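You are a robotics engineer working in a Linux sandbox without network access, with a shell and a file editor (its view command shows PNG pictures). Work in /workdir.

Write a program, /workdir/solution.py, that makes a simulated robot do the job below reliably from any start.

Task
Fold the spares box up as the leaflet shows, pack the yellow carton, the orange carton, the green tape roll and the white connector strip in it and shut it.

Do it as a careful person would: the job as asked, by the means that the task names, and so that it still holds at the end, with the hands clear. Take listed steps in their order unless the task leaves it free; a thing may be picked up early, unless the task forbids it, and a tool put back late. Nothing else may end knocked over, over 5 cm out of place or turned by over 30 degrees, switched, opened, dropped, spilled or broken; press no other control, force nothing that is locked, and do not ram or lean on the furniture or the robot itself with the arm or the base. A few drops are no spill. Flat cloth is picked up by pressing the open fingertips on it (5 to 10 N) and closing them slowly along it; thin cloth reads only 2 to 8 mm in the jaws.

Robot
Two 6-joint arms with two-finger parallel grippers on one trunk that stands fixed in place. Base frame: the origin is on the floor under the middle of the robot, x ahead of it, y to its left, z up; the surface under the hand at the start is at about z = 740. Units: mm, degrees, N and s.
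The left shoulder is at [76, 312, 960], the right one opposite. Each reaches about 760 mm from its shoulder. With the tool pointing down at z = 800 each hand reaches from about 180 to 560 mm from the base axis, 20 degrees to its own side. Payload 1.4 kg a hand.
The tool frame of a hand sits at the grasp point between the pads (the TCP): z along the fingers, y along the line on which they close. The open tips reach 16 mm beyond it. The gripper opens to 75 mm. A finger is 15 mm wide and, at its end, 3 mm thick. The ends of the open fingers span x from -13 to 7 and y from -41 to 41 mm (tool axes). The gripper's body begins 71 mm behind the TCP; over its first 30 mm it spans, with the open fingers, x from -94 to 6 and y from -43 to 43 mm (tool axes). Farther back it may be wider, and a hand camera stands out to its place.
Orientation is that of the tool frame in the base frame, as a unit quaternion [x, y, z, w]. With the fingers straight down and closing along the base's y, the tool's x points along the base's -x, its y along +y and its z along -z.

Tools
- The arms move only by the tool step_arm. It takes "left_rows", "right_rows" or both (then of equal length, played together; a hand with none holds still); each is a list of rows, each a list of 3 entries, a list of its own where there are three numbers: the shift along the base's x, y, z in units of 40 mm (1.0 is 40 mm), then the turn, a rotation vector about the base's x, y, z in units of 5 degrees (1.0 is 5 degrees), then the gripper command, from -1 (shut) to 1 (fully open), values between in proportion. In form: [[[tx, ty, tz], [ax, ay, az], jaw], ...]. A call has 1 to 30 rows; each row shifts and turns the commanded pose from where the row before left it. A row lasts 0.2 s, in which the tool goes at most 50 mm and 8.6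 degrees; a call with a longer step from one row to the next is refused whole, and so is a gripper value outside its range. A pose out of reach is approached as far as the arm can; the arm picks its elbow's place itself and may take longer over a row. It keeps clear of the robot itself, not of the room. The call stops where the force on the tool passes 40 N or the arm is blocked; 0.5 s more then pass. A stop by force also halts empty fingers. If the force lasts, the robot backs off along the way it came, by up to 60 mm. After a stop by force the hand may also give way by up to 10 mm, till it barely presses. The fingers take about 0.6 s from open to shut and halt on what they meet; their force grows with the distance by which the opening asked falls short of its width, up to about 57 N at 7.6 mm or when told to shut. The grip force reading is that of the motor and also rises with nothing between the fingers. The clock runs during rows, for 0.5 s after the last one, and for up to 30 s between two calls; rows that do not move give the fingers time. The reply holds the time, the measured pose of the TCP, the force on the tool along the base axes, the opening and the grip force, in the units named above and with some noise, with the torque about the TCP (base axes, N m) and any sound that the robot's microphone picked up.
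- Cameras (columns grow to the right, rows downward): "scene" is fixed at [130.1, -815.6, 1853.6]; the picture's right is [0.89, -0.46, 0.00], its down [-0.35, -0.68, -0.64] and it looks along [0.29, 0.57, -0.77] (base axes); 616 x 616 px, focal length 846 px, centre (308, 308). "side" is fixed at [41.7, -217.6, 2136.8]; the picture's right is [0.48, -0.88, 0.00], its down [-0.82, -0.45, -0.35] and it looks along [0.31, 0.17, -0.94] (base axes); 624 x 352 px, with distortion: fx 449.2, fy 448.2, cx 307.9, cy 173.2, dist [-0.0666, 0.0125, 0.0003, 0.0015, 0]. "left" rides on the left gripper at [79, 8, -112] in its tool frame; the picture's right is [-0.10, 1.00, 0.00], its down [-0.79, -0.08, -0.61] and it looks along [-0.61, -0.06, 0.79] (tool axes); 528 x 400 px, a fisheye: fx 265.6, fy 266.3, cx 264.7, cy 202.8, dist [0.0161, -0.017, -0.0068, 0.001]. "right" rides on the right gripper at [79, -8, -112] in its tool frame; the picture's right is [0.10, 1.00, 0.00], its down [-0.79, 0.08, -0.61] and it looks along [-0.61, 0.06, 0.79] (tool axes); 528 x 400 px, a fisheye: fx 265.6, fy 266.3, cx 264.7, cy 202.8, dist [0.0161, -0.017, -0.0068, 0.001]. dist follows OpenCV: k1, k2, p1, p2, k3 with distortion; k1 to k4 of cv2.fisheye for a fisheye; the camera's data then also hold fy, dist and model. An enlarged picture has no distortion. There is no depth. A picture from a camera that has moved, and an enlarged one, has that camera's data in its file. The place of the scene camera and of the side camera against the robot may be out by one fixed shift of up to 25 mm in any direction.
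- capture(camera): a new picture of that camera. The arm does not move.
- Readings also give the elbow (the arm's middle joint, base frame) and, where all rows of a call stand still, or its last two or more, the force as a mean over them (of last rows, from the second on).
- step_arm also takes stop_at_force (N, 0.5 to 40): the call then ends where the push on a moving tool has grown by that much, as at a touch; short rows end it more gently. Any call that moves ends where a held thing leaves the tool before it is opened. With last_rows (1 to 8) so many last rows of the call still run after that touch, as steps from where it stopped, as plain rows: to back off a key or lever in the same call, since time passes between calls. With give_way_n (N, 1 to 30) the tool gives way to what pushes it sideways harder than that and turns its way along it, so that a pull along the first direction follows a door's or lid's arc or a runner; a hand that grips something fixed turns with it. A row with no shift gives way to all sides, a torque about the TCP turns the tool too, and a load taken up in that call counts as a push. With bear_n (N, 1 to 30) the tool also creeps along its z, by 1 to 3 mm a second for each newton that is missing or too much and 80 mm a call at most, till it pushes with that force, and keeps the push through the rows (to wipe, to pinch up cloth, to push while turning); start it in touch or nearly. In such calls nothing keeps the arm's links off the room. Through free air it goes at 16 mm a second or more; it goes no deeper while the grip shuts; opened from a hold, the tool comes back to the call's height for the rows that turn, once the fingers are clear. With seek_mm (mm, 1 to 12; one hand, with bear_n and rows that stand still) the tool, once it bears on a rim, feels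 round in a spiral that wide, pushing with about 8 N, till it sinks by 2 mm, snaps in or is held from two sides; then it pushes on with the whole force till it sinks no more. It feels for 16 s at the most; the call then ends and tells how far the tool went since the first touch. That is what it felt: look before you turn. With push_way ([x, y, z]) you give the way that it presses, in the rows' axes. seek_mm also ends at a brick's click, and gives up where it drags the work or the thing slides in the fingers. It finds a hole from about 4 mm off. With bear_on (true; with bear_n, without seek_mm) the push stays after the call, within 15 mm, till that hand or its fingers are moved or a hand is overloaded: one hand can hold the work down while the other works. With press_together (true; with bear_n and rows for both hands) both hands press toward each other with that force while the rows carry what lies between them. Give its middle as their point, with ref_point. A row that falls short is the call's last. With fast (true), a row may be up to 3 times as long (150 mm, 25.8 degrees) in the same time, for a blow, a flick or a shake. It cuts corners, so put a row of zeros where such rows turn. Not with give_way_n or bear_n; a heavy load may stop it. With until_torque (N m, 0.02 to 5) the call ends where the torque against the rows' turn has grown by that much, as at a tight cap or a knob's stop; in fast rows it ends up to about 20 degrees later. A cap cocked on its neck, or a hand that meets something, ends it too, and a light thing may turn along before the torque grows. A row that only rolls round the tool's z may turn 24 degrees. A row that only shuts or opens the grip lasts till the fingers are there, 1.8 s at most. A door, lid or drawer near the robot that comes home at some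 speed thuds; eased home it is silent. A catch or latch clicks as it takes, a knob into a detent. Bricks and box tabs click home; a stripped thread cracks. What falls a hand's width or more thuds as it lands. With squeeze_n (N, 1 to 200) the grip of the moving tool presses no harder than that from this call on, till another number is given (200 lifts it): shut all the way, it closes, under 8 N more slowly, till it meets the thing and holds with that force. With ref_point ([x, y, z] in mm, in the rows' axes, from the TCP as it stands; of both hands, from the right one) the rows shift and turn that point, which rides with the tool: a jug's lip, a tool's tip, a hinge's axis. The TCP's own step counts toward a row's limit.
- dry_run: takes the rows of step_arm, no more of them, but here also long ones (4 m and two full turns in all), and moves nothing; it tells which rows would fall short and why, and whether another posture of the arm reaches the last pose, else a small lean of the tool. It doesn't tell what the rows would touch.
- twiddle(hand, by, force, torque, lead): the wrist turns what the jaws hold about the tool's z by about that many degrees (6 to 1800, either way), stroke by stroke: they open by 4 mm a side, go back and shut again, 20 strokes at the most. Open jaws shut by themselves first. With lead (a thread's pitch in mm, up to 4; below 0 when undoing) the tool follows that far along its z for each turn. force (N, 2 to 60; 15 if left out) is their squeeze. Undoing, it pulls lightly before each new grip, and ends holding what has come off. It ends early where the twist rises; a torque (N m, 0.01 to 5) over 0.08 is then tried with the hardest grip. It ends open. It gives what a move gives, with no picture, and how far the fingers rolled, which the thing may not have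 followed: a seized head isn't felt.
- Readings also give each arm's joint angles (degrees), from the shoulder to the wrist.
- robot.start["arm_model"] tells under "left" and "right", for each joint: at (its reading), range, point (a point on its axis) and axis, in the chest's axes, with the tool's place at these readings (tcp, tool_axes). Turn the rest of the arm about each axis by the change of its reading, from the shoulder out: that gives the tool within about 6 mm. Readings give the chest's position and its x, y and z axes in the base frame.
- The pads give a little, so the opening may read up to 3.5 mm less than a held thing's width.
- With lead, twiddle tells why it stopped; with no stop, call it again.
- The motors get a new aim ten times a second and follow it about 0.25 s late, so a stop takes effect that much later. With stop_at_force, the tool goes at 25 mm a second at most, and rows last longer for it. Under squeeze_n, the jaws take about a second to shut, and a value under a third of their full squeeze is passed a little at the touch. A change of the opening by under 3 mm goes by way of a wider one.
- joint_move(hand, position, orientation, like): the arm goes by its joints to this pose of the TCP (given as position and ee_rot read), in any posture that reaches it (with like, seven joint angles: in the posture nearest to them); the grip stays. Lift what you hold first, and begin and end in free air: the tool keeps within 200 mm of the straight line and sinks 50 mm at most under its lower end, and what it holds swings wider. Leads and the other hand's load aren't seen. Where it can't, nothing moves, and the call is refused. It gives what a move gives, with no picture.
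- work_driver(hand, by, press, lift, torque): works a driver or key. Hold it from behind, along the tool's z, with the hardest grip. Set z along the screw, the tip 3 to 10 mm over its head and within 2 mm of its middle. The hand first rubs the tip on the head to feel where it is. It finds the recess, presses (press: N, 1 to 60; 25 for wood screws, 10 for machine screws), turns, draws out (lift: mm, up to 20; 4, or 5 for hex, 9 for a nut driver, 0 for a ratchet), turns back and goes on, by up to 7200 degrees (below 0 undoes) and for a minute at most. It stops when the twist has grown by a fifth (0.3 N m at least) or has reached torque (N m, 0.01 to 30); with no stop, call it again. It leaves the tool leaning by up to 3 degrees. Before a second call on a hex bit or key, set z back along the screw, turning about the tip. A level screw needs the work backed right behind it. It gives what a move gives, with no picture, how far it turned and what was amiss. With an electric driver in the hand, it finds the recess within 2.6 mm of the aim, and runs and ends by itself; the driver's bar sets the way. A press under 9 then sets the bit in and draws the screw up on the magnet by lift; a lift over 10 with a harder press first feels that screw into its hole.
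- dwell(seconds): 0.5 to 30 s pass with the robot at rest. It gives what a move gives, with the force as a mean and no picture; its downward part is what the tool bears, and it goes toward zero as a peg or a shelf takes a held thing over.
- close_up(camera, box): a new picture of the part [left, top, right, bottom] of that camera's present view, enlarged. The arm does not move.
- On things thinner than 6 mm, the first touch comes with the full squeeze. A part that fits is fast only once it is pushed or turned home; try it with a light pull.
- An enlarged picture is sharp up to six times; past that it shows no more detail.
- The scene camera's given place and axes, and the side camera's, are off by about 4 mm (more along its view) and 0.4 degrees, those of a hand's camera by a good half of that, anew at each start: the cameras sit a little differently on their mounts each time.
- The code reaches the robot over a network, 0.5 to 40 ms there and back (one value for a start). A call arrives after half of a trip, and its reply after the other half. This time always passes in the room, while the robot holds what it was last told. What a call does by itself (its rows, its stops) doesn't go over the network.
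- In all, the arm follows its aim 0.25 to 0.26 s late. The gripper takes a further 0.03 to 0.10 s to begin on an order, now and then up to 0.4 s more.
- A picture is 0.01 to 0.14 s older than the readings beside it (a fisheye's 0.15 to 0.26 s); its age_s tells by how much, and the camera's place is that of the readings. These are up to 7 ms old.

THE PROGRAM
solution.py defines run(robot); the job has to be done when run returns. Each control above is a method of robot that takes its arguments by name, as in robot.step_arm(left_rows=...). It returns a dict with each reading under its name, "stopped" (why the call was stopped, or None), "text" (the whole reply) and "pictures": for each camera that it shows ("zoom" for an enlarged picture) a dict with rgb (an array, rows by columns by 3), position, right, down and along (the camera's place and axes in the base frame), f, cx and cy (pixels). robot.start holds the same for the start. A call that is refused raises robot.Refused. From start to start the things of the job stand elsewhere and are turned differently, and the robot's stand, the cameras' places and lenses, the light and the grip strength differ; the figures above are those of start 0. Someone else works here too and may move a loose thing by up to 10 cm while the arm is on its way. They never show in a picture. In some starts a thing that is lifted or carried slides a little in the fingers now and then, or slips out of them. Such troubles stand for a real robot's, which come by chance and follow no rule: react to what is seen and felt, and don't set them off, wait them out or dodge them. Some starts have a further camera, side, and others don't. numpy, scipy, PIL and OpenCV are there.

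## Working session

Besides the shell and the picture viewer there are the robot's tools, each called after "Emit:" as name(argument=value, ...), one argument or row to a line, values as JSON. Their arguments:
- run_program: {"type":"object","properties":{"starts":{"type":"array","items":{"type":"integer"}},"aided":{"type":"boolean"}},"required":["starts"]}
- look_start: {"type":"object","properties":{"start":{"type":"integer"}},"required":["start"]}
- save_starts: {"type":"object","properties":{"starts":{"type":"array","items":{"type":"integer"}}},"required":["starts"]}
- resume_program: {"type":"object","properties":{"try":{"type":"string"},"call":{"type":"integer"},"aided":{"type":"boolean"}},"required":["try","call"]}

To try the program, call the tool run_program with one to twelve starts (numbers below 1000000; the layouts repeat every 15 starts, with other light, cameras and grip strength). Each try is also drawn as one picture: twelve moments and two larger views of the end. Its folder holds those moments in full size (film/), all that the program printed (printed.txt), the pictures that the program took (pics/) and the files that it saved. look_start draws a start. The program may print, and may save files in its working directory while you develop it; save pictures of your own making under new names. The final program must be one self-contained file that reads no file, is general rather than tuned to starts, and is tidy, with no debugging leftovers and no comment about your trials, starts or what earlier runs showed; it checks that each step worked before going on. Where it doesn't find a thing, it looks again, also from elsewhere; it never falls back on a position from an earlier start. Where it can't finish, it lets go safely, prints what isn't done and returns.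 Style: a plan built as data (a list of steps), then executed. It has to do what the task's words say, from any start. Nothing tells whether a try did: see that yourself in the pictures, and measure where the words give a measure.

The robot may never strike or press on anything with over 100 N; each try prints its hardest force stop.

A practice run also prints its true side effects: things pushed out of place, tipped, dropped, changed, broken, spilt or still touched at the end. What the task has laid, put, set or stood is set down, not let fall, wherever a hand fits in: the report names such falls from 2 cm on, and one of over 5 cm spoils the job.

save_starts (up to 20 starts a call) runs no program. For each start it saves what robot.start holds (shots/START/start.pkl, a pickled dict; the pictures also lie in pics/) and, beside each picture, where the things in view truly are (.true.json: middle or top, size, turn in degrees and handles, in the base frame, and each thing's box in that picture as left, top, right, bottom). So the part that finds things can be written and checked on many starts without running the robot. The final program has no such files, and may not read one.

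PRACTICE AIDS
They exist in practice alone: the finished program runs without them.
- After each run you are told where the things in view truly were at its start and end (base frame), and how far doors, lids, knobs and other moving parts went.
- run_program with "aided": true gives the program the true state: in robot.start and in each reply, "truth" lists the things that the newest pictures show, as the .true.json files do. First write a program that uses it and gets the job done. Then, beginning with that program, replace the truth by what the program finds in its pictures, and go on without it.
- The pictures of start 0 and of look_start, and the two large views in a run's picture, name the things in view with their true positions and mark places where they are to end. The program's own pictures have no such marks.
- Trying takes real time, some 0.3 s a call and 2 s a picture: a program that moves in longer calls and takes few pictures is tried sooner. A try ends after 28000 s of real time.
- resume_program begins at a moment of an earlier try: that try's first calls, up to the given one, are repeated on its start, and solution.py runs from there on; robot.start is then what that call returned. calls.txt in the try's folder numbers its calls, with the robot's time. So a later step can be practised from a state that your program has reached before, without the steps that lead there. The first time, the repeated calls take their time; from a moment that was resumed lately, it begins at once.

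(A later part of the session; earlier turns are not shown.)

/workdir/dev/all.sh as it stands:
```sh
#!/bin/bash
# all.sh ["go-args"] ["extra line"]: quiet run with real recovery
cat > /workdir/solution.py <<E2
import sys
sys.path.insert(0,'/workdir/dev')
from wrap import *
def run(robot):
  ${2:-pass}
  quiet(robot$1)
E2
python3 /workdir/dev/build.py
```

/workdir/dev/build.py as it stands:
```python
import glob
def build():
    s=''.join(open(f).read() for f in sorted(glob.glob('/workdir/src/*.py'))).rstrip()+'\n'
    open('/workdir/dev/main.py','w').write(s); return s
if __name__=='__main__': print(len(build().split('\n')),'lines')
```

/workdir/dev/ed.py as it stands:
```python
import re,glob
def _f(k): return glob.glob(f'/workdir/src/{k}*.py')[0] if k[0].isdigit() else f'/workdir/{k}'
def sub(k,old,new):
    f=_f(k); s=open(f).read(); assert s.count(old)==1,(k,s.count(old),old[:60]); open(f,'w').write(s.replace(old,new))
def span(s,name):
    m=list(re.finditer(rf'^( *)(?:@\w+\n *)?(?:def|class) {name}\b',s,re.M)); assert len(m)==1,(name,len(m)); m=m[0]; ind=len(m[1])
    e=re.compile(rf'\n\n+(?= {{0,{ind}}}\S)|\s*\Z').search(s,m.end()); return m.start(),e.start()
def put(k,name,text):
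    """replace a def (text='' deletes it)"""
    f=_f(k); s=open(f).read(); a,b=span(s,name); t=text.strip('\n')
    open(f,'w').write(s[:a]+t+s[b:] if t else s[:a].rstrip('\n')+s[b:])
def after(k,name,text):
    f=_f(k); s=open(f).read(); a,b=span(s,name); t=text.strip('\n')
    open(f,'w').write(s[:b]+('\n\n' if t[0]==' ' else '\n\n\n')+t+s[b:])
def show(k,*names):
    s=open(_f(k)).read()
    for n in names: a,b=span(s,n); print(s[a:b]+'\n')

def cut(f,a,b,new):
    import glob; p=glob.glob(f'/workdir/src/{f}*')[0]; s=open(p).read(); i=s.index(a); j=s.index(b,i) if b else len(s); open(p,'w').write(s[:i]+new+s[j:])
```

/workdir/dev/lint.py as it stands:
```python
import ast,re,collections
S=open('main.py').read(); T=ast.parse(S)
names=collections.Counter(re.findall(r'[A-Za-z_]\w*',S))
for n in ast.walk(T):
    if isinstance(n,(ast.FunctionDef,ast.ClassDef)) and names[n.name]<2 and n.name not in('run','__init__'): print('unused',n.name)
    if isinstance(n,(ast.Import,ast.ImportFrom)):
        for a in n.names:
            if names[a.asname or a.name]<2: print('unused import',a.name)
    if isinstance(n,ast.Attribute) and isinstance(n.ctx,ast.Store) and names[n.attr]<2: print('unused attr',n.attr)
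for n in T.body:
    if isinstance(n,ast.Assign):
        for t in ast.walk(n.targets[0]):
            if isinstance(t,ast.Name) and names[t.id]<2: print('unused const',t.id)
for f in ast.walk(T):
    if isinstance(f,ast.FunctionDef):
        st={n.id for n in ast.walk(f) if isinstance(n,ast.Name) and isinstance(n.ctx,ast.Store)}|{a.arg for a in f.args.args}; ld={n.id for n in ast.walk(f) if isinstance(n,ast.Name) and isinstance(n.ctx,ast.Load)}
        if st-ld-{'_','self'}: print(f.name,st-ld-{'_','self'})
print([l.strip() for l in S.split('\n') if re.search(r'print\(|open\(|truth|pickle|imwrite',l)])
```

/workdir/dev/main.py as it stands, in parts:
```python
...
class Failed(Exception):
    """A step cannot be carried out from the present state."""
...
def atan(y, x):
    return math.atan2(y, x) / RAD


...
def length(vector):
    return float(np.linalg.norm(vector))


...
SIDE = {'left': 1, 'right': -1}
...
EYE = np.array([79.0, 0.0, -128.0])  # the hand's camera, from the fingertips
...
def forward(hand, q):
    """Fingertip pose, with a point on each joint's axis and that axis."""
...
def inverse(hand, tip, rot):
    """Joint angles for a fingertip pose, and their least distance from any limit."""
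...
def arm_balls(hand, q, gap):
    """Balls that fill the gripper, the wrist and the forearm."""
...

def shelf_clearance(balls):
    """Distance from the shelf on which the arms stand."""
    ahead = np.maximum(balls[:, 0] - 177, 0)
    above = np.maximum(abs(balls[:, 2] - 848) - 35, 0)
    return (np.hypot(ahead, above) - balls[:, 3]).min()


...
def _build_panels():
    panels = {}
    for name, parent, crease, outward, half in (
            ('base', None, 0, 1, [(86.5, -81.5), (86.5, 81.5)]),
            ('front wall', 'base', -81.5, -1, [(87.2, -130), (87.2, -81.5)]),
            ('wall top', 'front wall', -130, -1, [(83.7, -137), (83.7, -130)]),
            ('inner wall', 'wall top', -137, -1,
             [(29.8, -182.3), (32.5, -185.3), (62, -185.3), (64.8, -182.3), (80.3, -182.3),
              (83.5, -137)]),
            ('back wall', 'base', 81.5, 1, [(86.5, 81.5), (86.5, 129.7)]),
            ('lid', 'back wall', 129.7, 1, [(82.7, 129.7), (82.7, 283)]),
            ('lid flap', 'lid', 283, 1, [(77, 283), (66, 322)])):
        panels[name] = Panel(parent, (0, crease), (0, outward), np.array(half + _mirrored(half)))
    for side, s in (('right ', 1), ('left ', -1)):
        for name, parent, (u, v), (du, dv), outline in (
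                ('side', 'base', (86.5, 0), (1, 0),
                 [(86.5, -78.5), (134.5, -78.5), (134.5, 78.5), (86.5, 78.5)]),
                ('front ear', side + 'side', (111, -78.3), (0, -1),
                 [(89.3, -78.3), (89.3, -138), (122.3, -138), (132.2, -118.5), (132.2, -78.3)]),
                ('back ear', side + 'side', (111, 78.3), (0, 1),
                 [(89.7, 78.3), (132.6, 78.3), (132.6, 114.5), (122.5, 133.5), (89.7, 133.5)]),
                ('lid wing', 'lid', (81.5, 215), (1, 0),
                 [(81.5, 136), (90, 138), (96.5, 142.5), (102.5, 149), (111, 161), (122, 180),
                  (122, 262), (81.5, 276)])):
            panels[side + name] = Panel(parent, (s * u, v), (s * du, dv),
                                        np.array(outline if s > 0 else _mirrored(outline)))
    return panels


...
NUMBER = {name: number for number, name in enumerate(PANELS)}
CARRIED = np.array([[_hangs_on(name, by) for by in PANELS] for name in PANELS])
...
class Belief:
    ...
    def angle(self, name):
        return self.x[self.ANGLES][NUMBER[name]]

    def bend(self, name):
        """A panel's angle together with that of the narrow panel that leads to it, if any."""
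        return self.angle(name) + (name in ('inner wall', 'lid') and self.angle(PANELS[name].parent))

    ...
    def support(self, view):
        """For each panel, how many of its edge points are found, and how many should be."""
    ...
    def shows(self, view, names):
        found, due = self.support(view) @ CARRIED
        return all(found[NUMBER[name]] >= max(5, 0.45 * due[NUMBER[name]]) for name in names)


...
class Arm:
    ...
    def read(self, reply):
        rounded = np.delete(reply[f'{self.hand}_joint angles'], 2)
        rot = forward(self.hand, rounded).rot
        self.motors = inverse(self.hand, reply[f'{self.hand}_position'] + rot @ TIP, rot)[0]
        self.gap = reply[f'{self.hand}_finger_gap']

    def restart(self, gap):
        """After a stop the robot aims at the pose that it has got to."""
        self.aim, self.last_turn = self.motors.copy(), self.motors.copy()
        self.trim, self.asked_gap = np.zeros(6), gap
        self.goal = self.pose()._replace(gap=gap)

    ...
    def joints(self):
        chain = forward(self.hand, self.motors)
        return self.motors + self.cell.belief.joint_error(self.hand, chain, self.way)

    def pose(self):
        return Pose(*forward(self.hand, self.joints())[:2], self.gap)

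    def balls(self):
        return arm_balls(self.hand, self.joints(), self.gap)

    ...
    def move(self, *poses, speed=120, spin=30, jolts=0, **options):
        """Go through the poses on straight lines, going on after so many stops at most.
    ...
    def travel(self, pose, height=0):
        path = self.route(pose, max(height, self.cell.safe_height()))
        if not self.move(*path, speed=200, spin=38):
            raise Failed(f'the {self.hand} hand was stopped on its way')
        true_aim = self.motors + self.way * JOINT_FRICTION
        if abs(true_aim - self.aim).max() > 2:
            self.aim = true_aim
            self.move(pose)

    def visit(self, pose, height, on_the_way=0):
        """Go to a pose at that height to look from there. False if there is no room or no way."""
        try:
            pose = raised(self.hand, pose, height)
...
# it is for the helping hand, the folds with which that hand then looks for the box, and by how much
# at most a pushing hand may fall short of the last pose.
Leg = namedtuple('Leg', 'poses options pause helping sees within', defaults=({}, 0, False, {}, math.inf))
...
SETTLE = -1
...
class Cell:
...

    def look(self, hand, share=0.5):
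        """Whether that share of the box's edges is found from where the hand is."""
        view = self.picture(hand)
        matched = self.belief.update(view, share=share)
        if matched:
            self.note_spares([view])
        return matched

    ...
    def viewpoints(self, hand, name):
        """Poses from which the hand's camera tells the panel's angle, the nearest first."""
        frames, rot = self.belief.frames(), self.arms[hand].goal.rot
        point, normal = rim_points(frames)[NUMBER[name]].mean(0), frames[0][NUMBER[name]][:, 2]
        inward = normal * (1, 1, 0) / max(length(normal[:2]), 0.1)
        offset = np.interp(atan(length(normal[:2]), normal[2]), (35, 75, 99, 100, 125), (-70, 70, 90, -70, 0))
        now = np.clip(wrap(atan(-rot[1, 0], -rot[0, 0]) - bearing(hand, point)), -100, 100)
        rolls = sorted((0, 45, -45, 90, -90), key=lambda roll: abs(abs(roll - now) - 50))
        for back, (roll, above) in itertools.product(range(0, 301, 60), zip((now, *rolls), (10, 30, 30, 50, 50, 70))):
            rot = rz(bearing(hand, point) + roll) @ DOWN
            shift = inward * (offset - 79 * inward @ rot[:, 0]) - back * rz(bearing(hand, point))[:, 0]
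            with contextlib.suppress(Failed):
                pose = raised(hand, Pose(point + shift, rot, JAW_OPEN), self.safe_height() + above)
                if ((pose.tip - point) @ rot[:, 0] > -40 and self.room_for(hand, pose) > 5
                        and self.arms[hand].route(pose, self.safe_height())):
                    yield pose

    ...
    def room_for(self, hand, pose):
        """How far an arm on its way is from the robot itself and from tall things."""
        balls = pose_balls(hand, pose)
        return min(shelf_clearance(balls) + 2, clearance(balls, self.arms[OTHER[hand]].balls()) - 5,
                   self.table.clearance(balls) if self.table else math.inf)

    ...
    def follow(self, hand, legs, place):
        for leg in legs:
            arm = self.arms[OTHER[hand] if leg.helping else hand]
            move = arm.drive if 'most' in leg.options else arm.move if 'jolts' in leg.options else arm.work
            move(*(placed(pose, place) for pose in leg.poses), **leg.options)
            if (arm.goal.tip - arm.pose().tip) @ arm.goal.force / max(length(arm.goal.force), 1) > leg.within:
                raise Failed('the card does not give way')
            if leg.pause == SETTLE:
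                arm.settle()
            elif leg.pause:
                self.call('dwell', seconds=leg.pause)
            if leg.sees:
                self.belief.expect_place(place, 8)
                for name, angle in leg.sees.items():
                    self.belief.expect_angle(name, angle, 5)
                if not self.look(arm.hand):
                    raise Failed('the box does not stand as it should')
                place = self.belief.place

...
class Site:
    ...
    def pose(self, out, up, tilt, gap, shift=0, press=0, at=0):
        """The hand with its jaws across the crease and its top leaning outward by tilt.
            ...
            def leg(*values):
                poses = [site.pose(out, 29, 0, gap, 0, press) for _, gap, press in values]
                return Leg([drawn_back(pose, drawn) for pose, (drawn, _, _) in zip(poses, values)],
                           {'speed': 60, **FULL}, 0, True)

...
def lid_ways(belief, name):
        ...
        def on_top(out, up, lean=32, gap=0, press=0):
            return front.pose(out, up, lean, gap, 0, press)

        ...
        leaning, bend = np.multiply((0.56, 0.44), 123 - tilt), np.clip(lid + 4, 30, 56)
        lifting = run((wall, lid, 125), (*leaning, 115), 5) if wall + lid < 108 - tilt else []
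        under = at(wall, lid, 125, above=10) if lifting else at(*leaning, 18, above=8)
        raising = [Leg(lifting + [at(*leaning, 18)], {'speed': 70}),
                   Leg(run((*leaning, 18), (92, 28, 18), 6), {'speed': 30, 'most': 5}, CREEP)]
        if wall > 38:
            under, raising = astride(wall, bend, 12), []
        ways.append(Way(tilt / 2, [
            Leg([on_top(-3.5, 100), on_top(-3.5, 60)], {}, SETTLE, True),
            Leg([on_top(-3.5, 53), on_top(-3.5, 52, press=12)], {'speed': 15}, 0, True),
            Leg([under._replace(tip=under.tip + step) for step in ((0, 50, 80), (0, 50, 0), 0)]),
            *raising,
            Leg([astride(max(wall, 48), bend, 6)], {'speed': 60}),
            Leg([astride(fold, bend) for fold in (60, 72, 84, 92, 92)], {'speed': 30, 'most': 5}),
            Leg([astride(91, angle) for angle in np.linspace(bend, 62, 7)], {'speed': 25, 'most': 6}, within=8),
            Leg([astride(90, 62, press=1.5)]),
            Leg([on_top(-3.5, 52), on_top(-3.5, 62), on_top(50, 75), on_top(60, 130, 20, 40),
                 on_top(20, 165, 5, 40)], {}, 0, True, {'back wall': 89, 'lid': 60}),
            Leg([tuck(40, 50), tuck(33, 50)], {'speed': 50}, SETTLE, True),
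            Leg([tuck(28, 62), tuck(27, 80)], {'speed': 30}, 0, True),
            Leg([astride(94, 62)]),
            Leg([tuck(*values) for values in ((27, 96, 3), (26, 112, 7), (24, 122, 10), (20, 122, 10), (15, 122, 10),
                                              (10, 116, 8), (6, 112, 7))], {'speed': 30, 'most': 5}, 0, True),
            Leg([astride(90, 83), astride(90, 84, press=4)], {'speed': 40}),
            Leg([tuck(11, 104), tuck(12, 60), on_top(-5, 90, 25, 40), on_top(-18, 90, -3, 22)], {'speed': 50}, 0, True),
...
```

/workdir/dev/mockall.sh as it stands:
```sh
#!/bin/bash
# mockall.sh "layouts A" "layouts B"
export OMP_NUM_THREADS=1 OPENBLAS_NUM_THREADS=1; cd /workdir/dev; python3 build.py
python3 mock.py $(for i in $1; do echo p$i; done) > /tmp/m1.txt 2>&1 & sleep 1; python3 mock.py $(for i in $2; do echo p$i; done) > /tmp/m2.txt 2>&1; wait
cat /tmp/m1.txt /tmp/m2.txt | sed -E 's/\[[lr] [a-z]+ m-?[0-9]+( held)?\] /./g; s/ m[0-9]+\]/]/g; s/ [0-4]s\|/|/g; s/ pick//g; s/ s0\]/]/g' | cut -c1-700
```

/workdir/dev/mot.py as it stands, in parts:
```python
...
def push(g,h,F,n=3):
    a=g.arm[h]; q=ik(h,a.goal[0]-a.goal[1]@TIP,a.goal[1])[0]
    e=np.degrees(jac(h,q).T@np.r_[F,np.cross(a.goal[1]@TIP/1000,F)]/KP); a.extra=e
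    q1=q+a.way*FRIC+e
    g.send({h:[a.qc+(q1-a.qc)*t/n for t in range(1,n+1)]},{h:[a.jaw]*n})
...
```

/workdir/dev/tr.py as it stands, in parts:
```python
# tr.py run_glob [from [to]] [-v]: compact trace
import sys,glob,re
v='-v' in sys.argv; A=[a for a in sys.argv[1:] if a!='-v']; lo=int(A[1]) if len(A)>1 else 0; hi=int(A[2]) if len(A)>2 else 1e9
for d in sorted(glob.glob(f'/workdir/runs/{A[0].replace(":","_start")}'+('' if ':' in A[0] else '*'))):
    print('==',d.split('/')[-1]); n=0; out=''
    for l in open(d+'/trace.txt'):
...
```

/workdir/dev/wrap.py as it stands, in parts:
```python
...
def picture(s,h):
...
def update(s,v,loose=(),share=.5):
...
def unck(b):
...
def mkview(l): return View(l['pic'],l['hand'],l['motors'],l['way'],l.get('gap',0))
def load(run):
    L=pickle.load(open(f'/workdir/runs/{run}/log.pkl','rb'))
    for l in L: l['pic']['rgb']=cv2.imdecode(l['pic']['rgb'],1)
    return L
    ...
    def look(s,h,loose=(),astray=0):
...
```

```bash
cd /workdir/dev && export OMP_NUM_THREADS=1 OPENBLAS_NUM_THREADS=1; grep -n "robot's body" ../runs/138_start250/trace.txt | sed -E 's/.*!! ([0-9]+).*/\1/' | tr '\n' ' ' | cut -c1-500; echo; grep -l "robot's body" ../runs/*/printed.txt ../runs/*/trace.txt | cut -d/ -f3 | tr '\n' ' '; echo; python3 - <<'EOF'
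from wrap import *
import glob
def rep(l):
    h=l['hand']; ch=forward(h,l['motors']); b=arm_balls(h,l['motors'],l['gap'])[:-6]
    d=np.hypot(b[:,0]-60,b[:,1]-300*SIDE[h])-b[:,3]; k=d.argmin()
    return d[k],k,b[k],ch.tip,shelf_clearance(b)
for run,lo,hi in (('144_start1000',120,230),('138_start250',95,230),('137_start246',220,270)):
  for l in pickle.load(open(f'/workdir/runs/{run}/log.pkl','rb')):
    if lo<=l['n']<=hi: print(run,l['n'],l['hand'],l['motors'],'%.0f'%rep(l)[0],*rep(l)[1:4],'%.0f'%rep(l)[4])
A=[]
for d in sorted(glob.glob('/workdir/runs/14[124]_*/log.pkl')):
    for l in pickle.load(open(d,'rb')): A.append((round(rep(l)[0]),d.split('/')[3][4:],l['n'],rep(l)[1],rep(l)[2].round()))
A.sort(key=lambda a:a[0]); print(len(A)); [print(*a) for a in A[14:40]]
EOF
```

```text
102 103 104 105 106 107 108 109 110 111 112 113 114 115 116 117 119 120 121 122 123 124 125 126 127 128 129 130 131 132 133 134 135 136 137 138 139 140 141 142 143 144 145 146 147 148 149 150 151 152 153 154 155 156 157 158 159 161 162 163 164 165 166 167 168 169 170 171 172 173 174 175 176 177 178 179 180 181 182 183 184 186 187 188 189 190 191 192 194 195 196 197 198 199 200 201 202 203 204 206 207 208 209 210 211 212 213 214 215 

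020_start13 022_start13 023_start9 096_start0 108_start10 109_start10 118_start70 137_start246 138_start250 144_start1000 
144_start1000 123 right [  2.8 -12.5 144.8  46.8  88.7  93.5] 134 22 [ 199.  -316.6  905.5    6. ] [ 248.4 -242.6  841.9] 20
144_start1000 140 right [ 18.8 -15.9 149.8  35.1  98.3  25.3] 62 43 [ 112.9 -229.7  941.8   26. ] [ 229.3 -250.6  827.5] 28
144_start1000 208 right [ 18.9 -16.3 150.4  34.7  98.5  24.8] 59 43 [ 111.  -231.5  940.2   26. ] [ 227.9 -251.8  826.2] 25
144_start1000 217 right [ 18.9 -16.3 150.4  34.7  98.5  24.8] 59 43 [ 111.  -231.5  940.2   26. ] [ 227.9 -251.8  826.2] 25
144_start1000 229 right [ 18.9 -16.4 150.5  34.6  98.5  24.7] 59 43 [ 110.6 -231.7  939.9   26. ] [ 227.7 -251.7  826.1] 27
138_start250 101 right [  1.7 -10.9 143.7  50.7  89.5  93.1] 126 21 [ 191.4 -308.3  897.5    6. ] [ 235.5 -249.1  841. ] 10
138_start250 118 right [ 24.1 -12.5 147.4  36.9 100.9  23.9] 63 43 [ 112.6 -227.9  944.9   26. ] [ 227.2 -243.7  828. ] 31
138_start250 185 right [ 24.4 -12.8 147.8  36.5 101.2  23.7] 62 43 [ 111.3 -228.7  943.3   26. ] [ 226.6 -244.2  827. ] 30
138_start250 193 right [ 24.4 -12.8 147.9  36.5 101.2  23.6] 61 43 [ 111.2 -229.1  943.3   26. ] [ 226.5 -244.4  827. ] 29
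138_start250 205 right [ 24.4 -12.8 147.9  36.5 101.2  23.6] 61 43 [ 111.  -229.2  943.2   26. ] [ 226.3 -244.5  826.9] 30
138_start250 222 right [ 13.   17.5 112.2  52.   85.9 -65.1] 251 4 [ 313.3 -254.1  924.1    6. ] [ 358.3 -258.4  843.6] 134
138_start250 227 right [  5.1   1.  142.6  31.3  90.   58.2] 169 43 [ 208.7 -174.   939.4   26. ] [ 273.6 -243.3  805.1] 39
137_start246 223 right [ 33.3  22.2 117.8  39.   90.8 -66.4] 270 35 [ 308.9 -164.8  894.6   13. ] [ 342.6 -165.7  799.3] 107
137_start246 228 right [ 24.   32.7  90.6  58.4  89.3 -83.1] 337 4 [ 386.2 -195.4  920.5    6. ] [ 430.7 -180.   841. ] 182
137_start246 234 right [ 27.5  53.8  63.6  61.7  89.8 101.5] 431 24 [ 466.8 -122.6  895.5   13. ] [475.2 -34.2 800.5] 252
137_start246 236 right [26.9 38.3 82.1 60.8 89.3 96.1] 363 23 [ 403.8 -165.   916.9    6. ] [417.5 -67.  838.6] 192
137_start246 238 right [27.1 54.  48.6 71.1 88.6 41.1] 383 43 [375.6 -39.8 994.6  26. ] [472.6 -51.4 862.2] 202
137_start246 240 right [26.6 42.  71.9 67.8 89.5 86.5] 384 16 [387.5 -88.  935.8   6. ] [428.5 -64.4 856.5] 208
137_start246 242 right [30.5 55.6 41.  73.3 89.5 -0.5] 353 43 [ 386.8 -108.5 1002.3   26. ] [481.7 -50.3 881.1] 215
137_start246 244 right [ 35.3  52.3  49.   77.3  89.8 -40.7] 367 43 [ 422.8 -148.5 1012.4   26. ] [446.6 -60.7 875.3] 222
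137_start246 246 right [ 39.7  32.7  77.1  71.7  89.1 -81.1] 349 4 [ 354.1 -101.6  978.2    6. ] [393.7 -75.8 898.8] 157
137_start246 249 right [ 26.   25.5 102.2  53.4  89.1  96.3] 303 23 [ 351.1 -196.4  918.2    6. ] [366.8 -98.3 840.3] 142
137_start246 251 right [26.7 46.8 62.4 72.6 89.  40.7] 344 43 [ 342.3  -60.5 1003.9   26. ] [422.4 -81.7 861.8] 179
137_start246 253 right [25.5 28.  93.5 59.7 89.  85.6] 324 16 [ 337.1 -120.   939.9    6. ] [378.5 -95.7 860.9] 159
137_start246 255 right [30.3 53.1 45.9 82.8 88.9 -0.5] 321 43 [ 359.7 -125.1 1026.2   26. ] [430.  -79.8 884.5] 206
137_start246 257 right [ 35.6  39.7  70.9  71.2  88.8 -40.3] 319 43 [ 381.4 -173.9 1017.3   26. ] [397.6 -88.7 877.5] 176
137_start246 259 right [ 41.6  19.1  96.8  65.3  88.8 -79.3] 288 4 [ 300.4 -130.5  978.7    6. ] [ 340.  -104.1  899.5] 113
137_start246 268 right [28.4 60.1 42.3 70.4 88.6 29.5] 381 43 [382.1 -51.3 968.   26. ] [483.4 -41.9 838.7] 196
137_start246 270 right [26.6 42.  71.6 67.8 89.5 86.6] 385 16 [388.5 -87.9 936.6   6. ] [429.9 -64.2 857.4] 210
2481
62 start1000 140 43 [ 113. -230.  942.   26.]
87 start270 66 46 [ 190. -313.  936.   44.]
91 start1010 77 46 [ 195. -307.  980.   44.]
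92 start255 47 46 [ 195. -312.  941.   44.]
108 start264 279 43 [ 181. -358.  972.   26.]
109 start274 283 46 [178. 203. 976.  44.]
117 start268 434 46 [ 186. -200.  991.   44.]
118 start260 46 46 [ 208. -234.  984.   44.]
121 start1010 64 46 [ 211. -233.  988.   44.]
125 start1000 610 43 [ 196. -233.  910.   26.]
130 start255 651 43 [205. 243. 966.  26.]
130 start257 726 43 [212. 263. 967.  26.]
130 start271 660 43 [ 215. -311.  958.   26.]
132 start265 125 22 [ 197. -316.  905.    6.]
133 start1007 45 46 [ 201. -193.  976.   44.]
134 start265 145 43 [ 220. -289.  899.   26.]
134 start1000 123 22 [ 199. -317.  905.    6.]
135 start288 486 46 [ 190. -177.  994.   44.]
136 start269 125 43 [ 222. -292.  896.   26.]
138 start264 637 43 [ 224. -288.  961.   26.]
138 start269 140 43 [ 217. -253.  936.   26.]
138 start288 503 43 [ 223. -286.  929.   26.]
139 start265 143 4 [ 189. -235.  919.    6.]
139 start266 128 46 [ 232. -239.  996.   44.]
139 start284 711 46 [ 221.  215. 1024.   44.]
140 start257 47 46 [ 207. -190.  982.   44.]
```

```bash
cd /workdir/dev && export OMP_NUM_THREADS=1 OPENBLAS_NUM_THREADS=1; python3 tr.py 144:283 100 160 -v | cut -c1-260 | head -24; python3 - <<'EOF'
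from wrap import *
import glob
A=[];S=[]
for d in sorted(glob.glob('/workdir/runs/14[24]_*/ck.pkl')):
    for n,b in pickle.load(open(d,'rb')).items():
        c,_=unck(b)
        for h,a in c.arms.items():
            if h!=c.holder: A.append((round(length(a.pose().tip-a.goal.tip)),d.split('/')[3][4:],n))
A.sort(reverse=True); print(len(A),A[:14])
for d in sorted(glob.glob('/workdir/runs/1[34][2478]_*/log.pkl')):
    if not os.path.exists(d.replace('log.pkl','trace.txt')): continue
    for l in pickle.load(open(d,'rb')):
        B=pickle.loads(l['belief'])
        if B.angle('lid')==60 and B.angle('back wall')==89:
            B.heeded=np.ones(15,bool); l['pic']['rgb']=cv2.imdecode(l['pic']['rgb'],1); v=mkview(l); ok=B.update(v); f,du=(B.support(v)@CARRIED)[:,NUMBER['lid']]
            S.append('%s %d %.0f/%.0f %.0f/%s'%(d.split('/')[3][9:],ok and B.shows(v,['back wall','lid']),f,du,B.bend('lid'),round(l['truth']['lid']['now']+90) if 'lid' in l['truth'] else '?'))
print(' | '.join(S))
EOF
```

```text
== 144_start283
[r ls m163] 100   r g52/5N(0,1,2) ls0 | g49/15N(5,1,3) ls3 | g49/14N(7,0,1) ls8 | g45/15N(7,1,1) ls16 | g45/15N(11,2,-3) ls25 | g44/15N(9,1,-7) ls60 | g62/0N(-2,2,3) ls30
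102 seen 399,-48,-169 /403,-52,-169 t0 ls=26/30 [ 95.  100.2]
[r ls m242]    !! 114 row 8 (right): the arm was blocked (hand on something outside) 
      lag r 0,6,3,15,2,-5 mm -85,-45,-106 q 26,46,132,-54,100,102 g31/31
   !! 117 row 2 (right): the arm was blocked (hand on something outside) 
      lag r -1,3,2,15,2,-5 mm -66,-43,-87 q 25,46,131,-51,100,101 g31/31
   !! 120 row 2 (right): the arm was blocked (hand on something outside) 
      lag r -1,5,4,15,2,-5 mm -86,-52,-106 q 25,47,131,-54,100,101 g31/31
   !! 122 row 3 (right): the arm was blocked (hand on something outside) 
      lag r 0,1,3,13,2,-3 mm -53,-35,-67 q 25,46,131,-54,100,101 g31/31
   !! 124 row 3 (right): the arm was blocked (hand on something outside) 
      lag r 0,2,3,12,2,-3 mm -53,-34,-67 q 25,46,131,-53,100,101 g31/31
   !! 127 row 2 (right): the arm was blocked (hand on something outside) 
      lag r 0,2,3,16,2,-4 mm -73,-38,-86 q 25,47,132,-55,100,101 g31/31
127   r g46/0N(3,-2,1) ls39 | g33/4N(12,-1,3) ls57 | g32/4N(16,-1,0) ls62 | g31/2N(18,0,-2) ls70 | g31/0N(21,0,-5) ls79

FAILED at 127 the right hand met too much force
134 seen 393,-53,-169 /401,-54,-169 t0 ls=58/60 [100. 113.]
[r ls m450 held] 151   r g0/35N(10,7,-8) ls136 | g0/35N(0,6,3)F0,-1,-5 ls142 | g0/35N(3,2,-7) ls84
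153 seen 385,-55,-172 /390,-57,-173 t0 ls=83/84 [171.  247.4]
CK 153 step 1
[r lbe m-20 held] 160   r g40/0N(0,5,-1) lbe-0 | g2/50N(0,1,-1) lbe76 | g2/51N(2,-3,0) lbe152 | g40/0N(-1,2,2) lbe91

1735 [(30, 'start276', 738), (24, 'start283', 555), (20, 'start289', 56), (20, 'start289', 44), (20, 'start289', 26), (20, 'start274', 55), (20, 'start274', 43), (20, 'start274', 26), (20, 'start1009', 71), (20, 'start1009', 59), (20, 'start1009', 43), (20, 'start1009', 26), (20, 'start1000', 305), (19, 'start1000', 481)]
236 1 68/76 148/147 | 237 1 61/69 147/146 | 238 1 48/68 147/144 | 240 1 60/74 144/143 | 242 1 60/72 147/146 | 243 1 46/71 146/144 | 245 1 68/77 152/151 | 247 1 74/80 147/146 | 248 1 68/76 149/148 | 249 1 72/79 149/149 | 250 1 64/75 144/143 | 251 1 79/83 149/149 | 252 1 62/72 147/146 | 253 1 52/69 148/147 | 254 1 62/76 145/144 | 256 1 68/80 153/152 | 258 1 57/76 147/146 | 259 1 66/84 153/149 | 261 1 71/80 150/149 | 262 0 28/69 154/106 | 262 0 6/58 149/98 | 262 0 26/67 156/103 | 263 1 52/86 151/128 | 263 1 58/78 149/149 | 255 1 64/73 145/144 | 257 1 62/76 142/141 | 260 1 72/77 149/149 | 264 1 50/77 151/145 | 265 1 67/77 149/148 | 266 1 58/68 145/144 | 267 1 60/68 144/143 | 268 1 62/80 153/149 | 269 1 68/76 149/148 | 271 1 68/77 150/149 | 273 1 67/74 146/146 | 277 1 64/73 144/143 | 1000 1 60/72 146/145 | 1007 1 60/74 144/143 | 1009 1 64/81 153/149 | 1010 0 22/72 150/122 | 270 1 66/76 144/143 | 272 1 68/77 144/144 | 274 1 70/78 148/147 | 276 1 76/81 153/152 | 283 1 65/69 151/150 | 284 1 60/75 143/142 | 288 1 68/73 150/150 | 289 1 68/76 147/146
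```

```bash
cd /workdir/dev && export OMP_NUM_THREADS=1 OPENBLAS_NUM_THREADS=1 && grep -n "\.look(\|def look" ../src/* wrap.py mock.py | cut -c1-170; python3 - <<'EOF'
from ed import *
import re,glob
sub('20','''def shelf_clearance(balls):
    """Distance from the shelf on which the arms stand."""
    ahead = np.maximum(balls[:, 0] - 177, 0)
    above = np.maximum(abs(balls[:, 2] - 848) - 35, 0)
    return (np.hypot(ahead, above) - balls[:, 3]).min()
''','''def trunk_clearance(balls):
    """Distance from the shelf on which the arms stand, and from their bases."""
    x, _, z, radius = balls.T
    return min((np.hypot(np.maximum(x - front, 0), z - np.clip(z, low, high)) - radius).min()
               for front, low, high in ((177, 813, 883), (120, 883, 1000)))
''')
for f in glob.glob('/workdir/src/*.py')+['wrap.py']:
    s=open(f).read(); open(f,'w').write(s.replace('shelf_clearance','trunk_clearance'))
sub('50','''            self.aim = true_aim
            self.move(pose)
''','''            self.aim = true_aim
            self.move(pose)
        if abs(inverse(self.hand, pose.tip, pose.rot)[0] - self.joints()).max() > 10:
            self.restart(self.asked_gap)
            raise Failed(f'the {self.hand} hand does not get to {pose.tip.round()}')
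''')
sub('60','''# at most a pushing hand may fall short of the last pose.''','''# at most a pushing hand may miss the last pose along its push.''')
sub('60','''            if (arm.goal.tip - arm.pose().tip) @ arm.goal.force / max(length(arm.goal.force), 1) > leg.within:
                raise Failed('the card does not give way')
''','''            short = (arm.goal.tip - arm.pose().tip) @ arm.goal.force / max(length(arm.goal.force), 1)
            if abs(short) > leg.within:
                raise Failed('the card does not give way' if short > 0 else 'the fingers slip off the card')
''')
sub('60','''    def look(self, hand, share=0.5):
        """Whether that share of the box's edges is found from where the hand is."""
        view = self.picture(hand)
        matched = self.belief.update(view, share=share)
''','''    def look(self, hand, share=0.5, panels=()):
        """Whether that share of the box's edges is found from where the hand is, with these panels among them."""
        view = self.picture(hand)
        matched = self.belief.update(view, share=share) and self.belief.shows(view, panels)
''')
sub('60','if not self.look(arm.hand):','if not self.look(arm.hand, panels=leg.sees):')
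sub('60','''                if ((pose.tip - point) @ rot[:, 0] > -40 and self.room_for(hand, pose) > 5
''','''                sight = (point - pose.tip) @ pose.rot - EYE
                if (atan(-sight[0], sight[2]) > 10 and self.room_for(hand, pose) > 5
''')
sub('70','''            Leg([on_top(-3.5, 100), on_top(-3.5, 60)], {}, SETTLE, True),
            Leg([on_top(-3.5, 53), on_top(-3.5, 52, press=12)], {'speed': 15}, 0, True),
''','''            Leg([on_top(-6.5, 100), on_top(-6.5, 60)], {}, SETTLE, True),
            Leg([on_top(-6.5, 53), on_top(-6.5, 52, press=12)], {'speed': 15}, 0, True, within=16),
''')
sub('70','Leg([on_top(-3.5, 52), on_top(-3.5, 62), on_top(50, 75)','Leg([on_top(-6.5, 52), on_top(-4, 62), on_top(50, 75)')
EOF
python3 build.py && python3 lint.py; grep -h "seen.* bw=[89].* l=[89]" ../runs/14[24]*/trace.txt | sed -E 's/.*t[0-9]+ //' | tr '\n' ';'; time ./mockall.sh "0 1 2 3 4 5 6 7" "8 9 10 11 12 13 14"
```

```text
../src/60_cell.py:86:    def look(self, hand, share=0.5):
../src/60_cell.py:340:            if not self.look(user.hand, share):
../src/60_cell.py:361:                if not self.look(arm.hand):
wrap.py:158:    def look(s,h,loose=(),astray=0):
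2267 lines
remoteness {'_angle'}
['"""Move to the best of many random guesses, so that the fit starts near the truth."""', "print(f'Stopped because {reason}. Not done:', '; '.join(left.task for left in PLAN[number:]))", "print('The box is folded, packed and shut.')"]
bw=84/88 l=97/94 lf=85/86 [102.5 102.9];bw=86/88 l=96/95 lf=85/85 [113.  113.6];bw=87/88 l=96/95 lf=85/85 [68.  78.2];bw=83/88 l=99/95 lf=85/85 [85.5 86.5];bw=81/88 l=99/95 lf=85/85 [83.  84.2];bw=82/88 l=99/94 lf=85/86 [95. 96.];bw=84/? l=98/95 lf=85/85 [115.  120.5];bw=84/88 l=97/95 lf=85/85 [91.  91.4];bw=87/88 l=95/95 lf=85/85 [85.  85.4];bw=84/88 l=97/95 lf=85/? [107.5 108.9];bw=83/88 l=99/95 lf=85/85 [89.5 89.7];bw=86/88 l=95/95 lf=85/85 [104.5 105.1];bw=86/88 l=95/95 lf=85/85 [109.  109.4];bw=85/88 l=97/95 lf=85/85 [100.  100.4];bw=86/88 l=94/94 lf=85/86 [96.  96.4];bw=86/88 l=95/95 lf=85/85 [92.5 93.3];bw=86/87 l=94/93 lf=85/86 [90. 91.];bw=85/88 l=97/95 lf=85/85 [92.  92.4];bw=82/88 l=99/95 lf=85/85 [113.5 120.5];bw=85/87 l=95/94 lf=85/86 [94.5 95.3];bw=84/88 l=97/95 lf=85/85 [101.9 104.7];bw=84/88 l=97/95 lf=85/85 [93.1 96.5];2267 lines
L0 485,-183,20 |0| ...[r slide 444,-213,19] ...|1| ....|2| .|3| [r slide 444,-213,3] .|4| .|5| .|6| ....[r slide 424,-243,11] ...|7| ..|8| |9| [l white t0 l34] -> box -48,38,270 [r yello t0 l34] -> box -32,-31,0 [l green t300 l34] -> box 0,44,0 [l orang t0 l12] -> table 315,105,60 [r orang t0 l12] -> box 43,-19,90 |10| [r slide 384,-153,3] .|11 10s| .|12| |13| END
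L1 449,-326,18 |0| ......|1| ...[r slide 389,-296,2] .|2| .|3| .|4| .|5| .|6| .......|7| ..|8| |9| [r white t0 l34] -> box 48,-18,90 [r green t330 l24] -> box -35,-25,30 [r orang t90 l34] -> box 29,53,0 [l yello t270 l46] -> table 315,70,30 [r yello t0 l12] -> box -41,42,270 |10| [r slide 349,-176,-5] .|11 22s| .|12| |13| END
L2 473,-230,-4 |0| ...[r slide 453,-229,-3] ...|1| ....|2| .|3| .|4| .|5| .|6| [r slide 433,-229,4] ....[r slide 433,-259,12] ...|7| ..|8| |9| [r green t300 l24] -> box -35,-25,60 [l orang t270 l34] -> box -25,49,30 [l yello t90 l0] -> table 350,105,240 [r yello t180 l12] -> box 41,-22,90 [l white t180 l46 s16] -> table 315,70,60 [r white t0 l12] -> box 27,31,30 |10| [r slide 393,-139,12] .|11 20s| .|12| |13| END
L3 496,-96,149 |0| ...[r slide 455,-126,148] ...|1| .[r slide 455,-126,156] .[r slide 455,-96,156] .[r slide 395,-156,164] .|2| ..|3| [r slide 355,-66,180] .|4| [l slide 375,-6,164] .|5| .|6| ...[r slide 415,-6,180] ...|7| ..|8| |9| [l yello t0 l0] -> box 41,-22,90 [l orang t0 l12] -> box -29,-33,180 [l white t180 l34] -> box -48,38,270 [l green t150 l0] -> box 35,45,60 |10| .|11| .|12| |13| END
L4 505,-160,167 |0| ...[r slide 465,-160,167] ...|1| ..[r slide 445,-190,175] [r slide 425,-190,183] .[r slide 425,-220,183] [r slide 425,-220,207] .|2 6s| .|3| [l orang t180 l12] -> table 350,350,90 [r slide 425,-40,215] .|4 12s| [r slide 405,79,191] .|5| .|6| ...[r slide 405,79,183] ...|7| ..|8| |9| [l orang t0 l0] -> box -29,-33,180 [l yello t0 l12] -> box 41,-22,90 [l green t120 l24] -> box -35,45,330 [r white t0 l46] -> table 560,-35,330 [l white t0 l34] -> box 27,44,150 |10| .|11| .|12| |13| END
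L5 470,-290,-7 |0| ...[r slide 449,-289,-7] ...|1| ...[r slide 429,-289,-7] .|2| .|3| .|4| .|5| .|6| ...[r slide 429,-319,0] ...|7| ..|8| |9| [r green t90 l0] -> box -35,-25,300 [l yello t0 l0] -> table 350,70,60 [r yello t0 l12] -> box -41,42,270 [l white t0 l24] -> table 350,70,60 [r white t0 l12] -> box 48,-18,90 [l orang t270 l34] -> table 350,70,60 [r orang t90 l0] -> box 29,53,180 |10| [r slide 369,-169,-7] .|11 18s| .|12| |13| END
L6 520,-145,34 |0| ...[r slide 439,-205,18] ...|1| ....|2| .|3| [r slide 439,-175,10] .|4| .|5| .|6| [r slide 419,-175,10] ...[r slide 519,-145,18] ...|7| ..|8| |9| [l orang t180 l34] -> box -43,39,90 [l green t210 l34] -> box 0,45,120 [l white t270 l24] -> table 385,210,60 [r white t0 l34] -> box -28,-38,0 [r slide 499,-145,18] [l yello t180 l24] -> table 385,210,60 [r yello t0 l34] -> box 30,-17,300 |10| [r slide 459,-85,10] .|11| [r slide 439,-85,2] .|12| |13| END
L7 491,-252,-21 |0| ......|1| ...[r slide 430,-251,-13] .|2| .|3| .|4| .|5| .|6| [r slide 430,-311,-13] ...[r slide 430,-311,2] ...|7| ..|8| |9| [r green t210 l0] -> box -35,-25,240 [l white t180 l34] -> table 385,35,60 [r white t0 l12] -> box 48,-18,90 [l yello t180 l24] -> table 385,35,60 [r yello t0 l12] -> box -41,42,270 [l orang t0 l34] -> table 385,35,60 [r orang t0 l12] -> box 29,40,0 |10| [r slide 430,-101,2] .|11 10s| .|12| |13| END
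L8 457,-310,-15 |0| ......|1| ...[r slide 437,-310,-14] .|2| .|3| .|4| .|5| .|6| ...[r slide 437,-310,1] ...|7| ..|8| |9| [r yello t0 l12] -> box -32,-31,0 [r white t0 l34] -> box -48,38,90 [l orang t0 l46] -> table 280,0,240 [r orang t180 l0] -> box 43,-19,270 [l green t150 l34] -> table 280,0,60 [r green t30 l0] -> box 35,45,240 |10| [r slide 337,-190,-14] .|11 35s| .|12| |13| END
L9 427,-271,-21 |0| ......|1| ...[r slide 367,-241,-29] .|2| .|3| [r slide 407,-241,-29] .|4| .|5| .|6| [r slide 367,-241,-29] ...[r slide 367,-331,-13] ...|7| ..|8| |9| [r white t0 l24] -> box -48,38,90 [r green t30 l0] -> box 35,-25,60 [r orang t270 l34] -> box 29,53,180 [l yello t0 l12] -> table 280,0,240 [r yello t180 l0] -> box -32,-31,180 |10| [r slide 347,-181,-13] .|11 20s| .|12| |13| END
L10 404,-263,-1 |0| .......|1| ....|2| .|3| .|4| .|5| .|6| [r slide 404,-263,-9] ...[r slide 384,-293,-1] ...|7| ..|8| |9| [r white t0 l24] -> box -28,-38,0 [r yello t0 l24] -> box -41,42,90 [r green t60 l24] -> box 35,45,30 [r orang t270 l34] -> box 25,-8,150 |10| [r slide 364,-173,-9] .|11 25s| .|12| |13| END
L11 436,-386,-20 |0| ......|1| ...[r slide 395,-385,-4] .|2| .|3| [r slide 375,-385,-12] .|4| .|5| .|6| ......|7| ..|8| |9| [r orang t0 l12] -> box -29,-33,0 [r yello t180 l12] -> box -41,42,90 [r green t210 l34] -> box 35,45,240 [l white t180 l41] -> table 315,0,60 [r white t0 l0] -> box 48,-18,90 |10| [r slide 355,-175,-12] .|11 32s| .|12| |13| END
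L12 474,-148,-15 |0| ...[r slide 413,-148,-14] ...|1| ....|2| .|3| .|4| .|5| .|6| ...[r slide 393,-148,-6] ...|7| ..|8| |9| [l white t0 l12] -> box -48,38,270 [l orang t180 l34] -> box -29,-33,180 [l yello t0 l24] -> box 32,38,0 [l green t180 l34] -> box 35,-33,120 |10| .|11| .|12| |13| END
L13 411,-60,-159 |0| ....[r slide 391,-60,-167] ...|1| ...[l slide 391,-60,-183] .|2| ..|3| .|4| [l slide 371,0,-191] .|5| .|6| ...[r slide 391,0,-175] ...|7| ..|8| |9| [l orang t0 l0] -> box 43,-19,90 [l yello t0 l12] -> box -32,-31,180 [l white t180 l34] -> box -48,38,270 [l green t120 l0] -> box 35,45,120 |10| .|11| .|12| |13| END
L14 442,-265,-15 |0| ......|1| ....|2| .|3| .|4| .|5| .|6| [r slide 422,-265,-6] ...[r slide 422,-265,9] ...|7| ..|8| |9| [r yello t180 l0] -> box -32,-31,180 [r green t210 l34] -> box -35,45,240 [l white t0 l24] -> table 350,105,60 [r white t0 l12] -> box 48,-18,90 [l orang t180 l46 s16] -> table 350,105,60 [r orang t0 l12] -> box 29,40,0 |10| [r slide 402,-145,1] .|11 15s| .|12| |13| END
real	3m17.266s
user	6m16.817s
sys	0m0.650s
```

```bash
cd /workdir/dev && ./all.sh
```

```text
2267 lines
```

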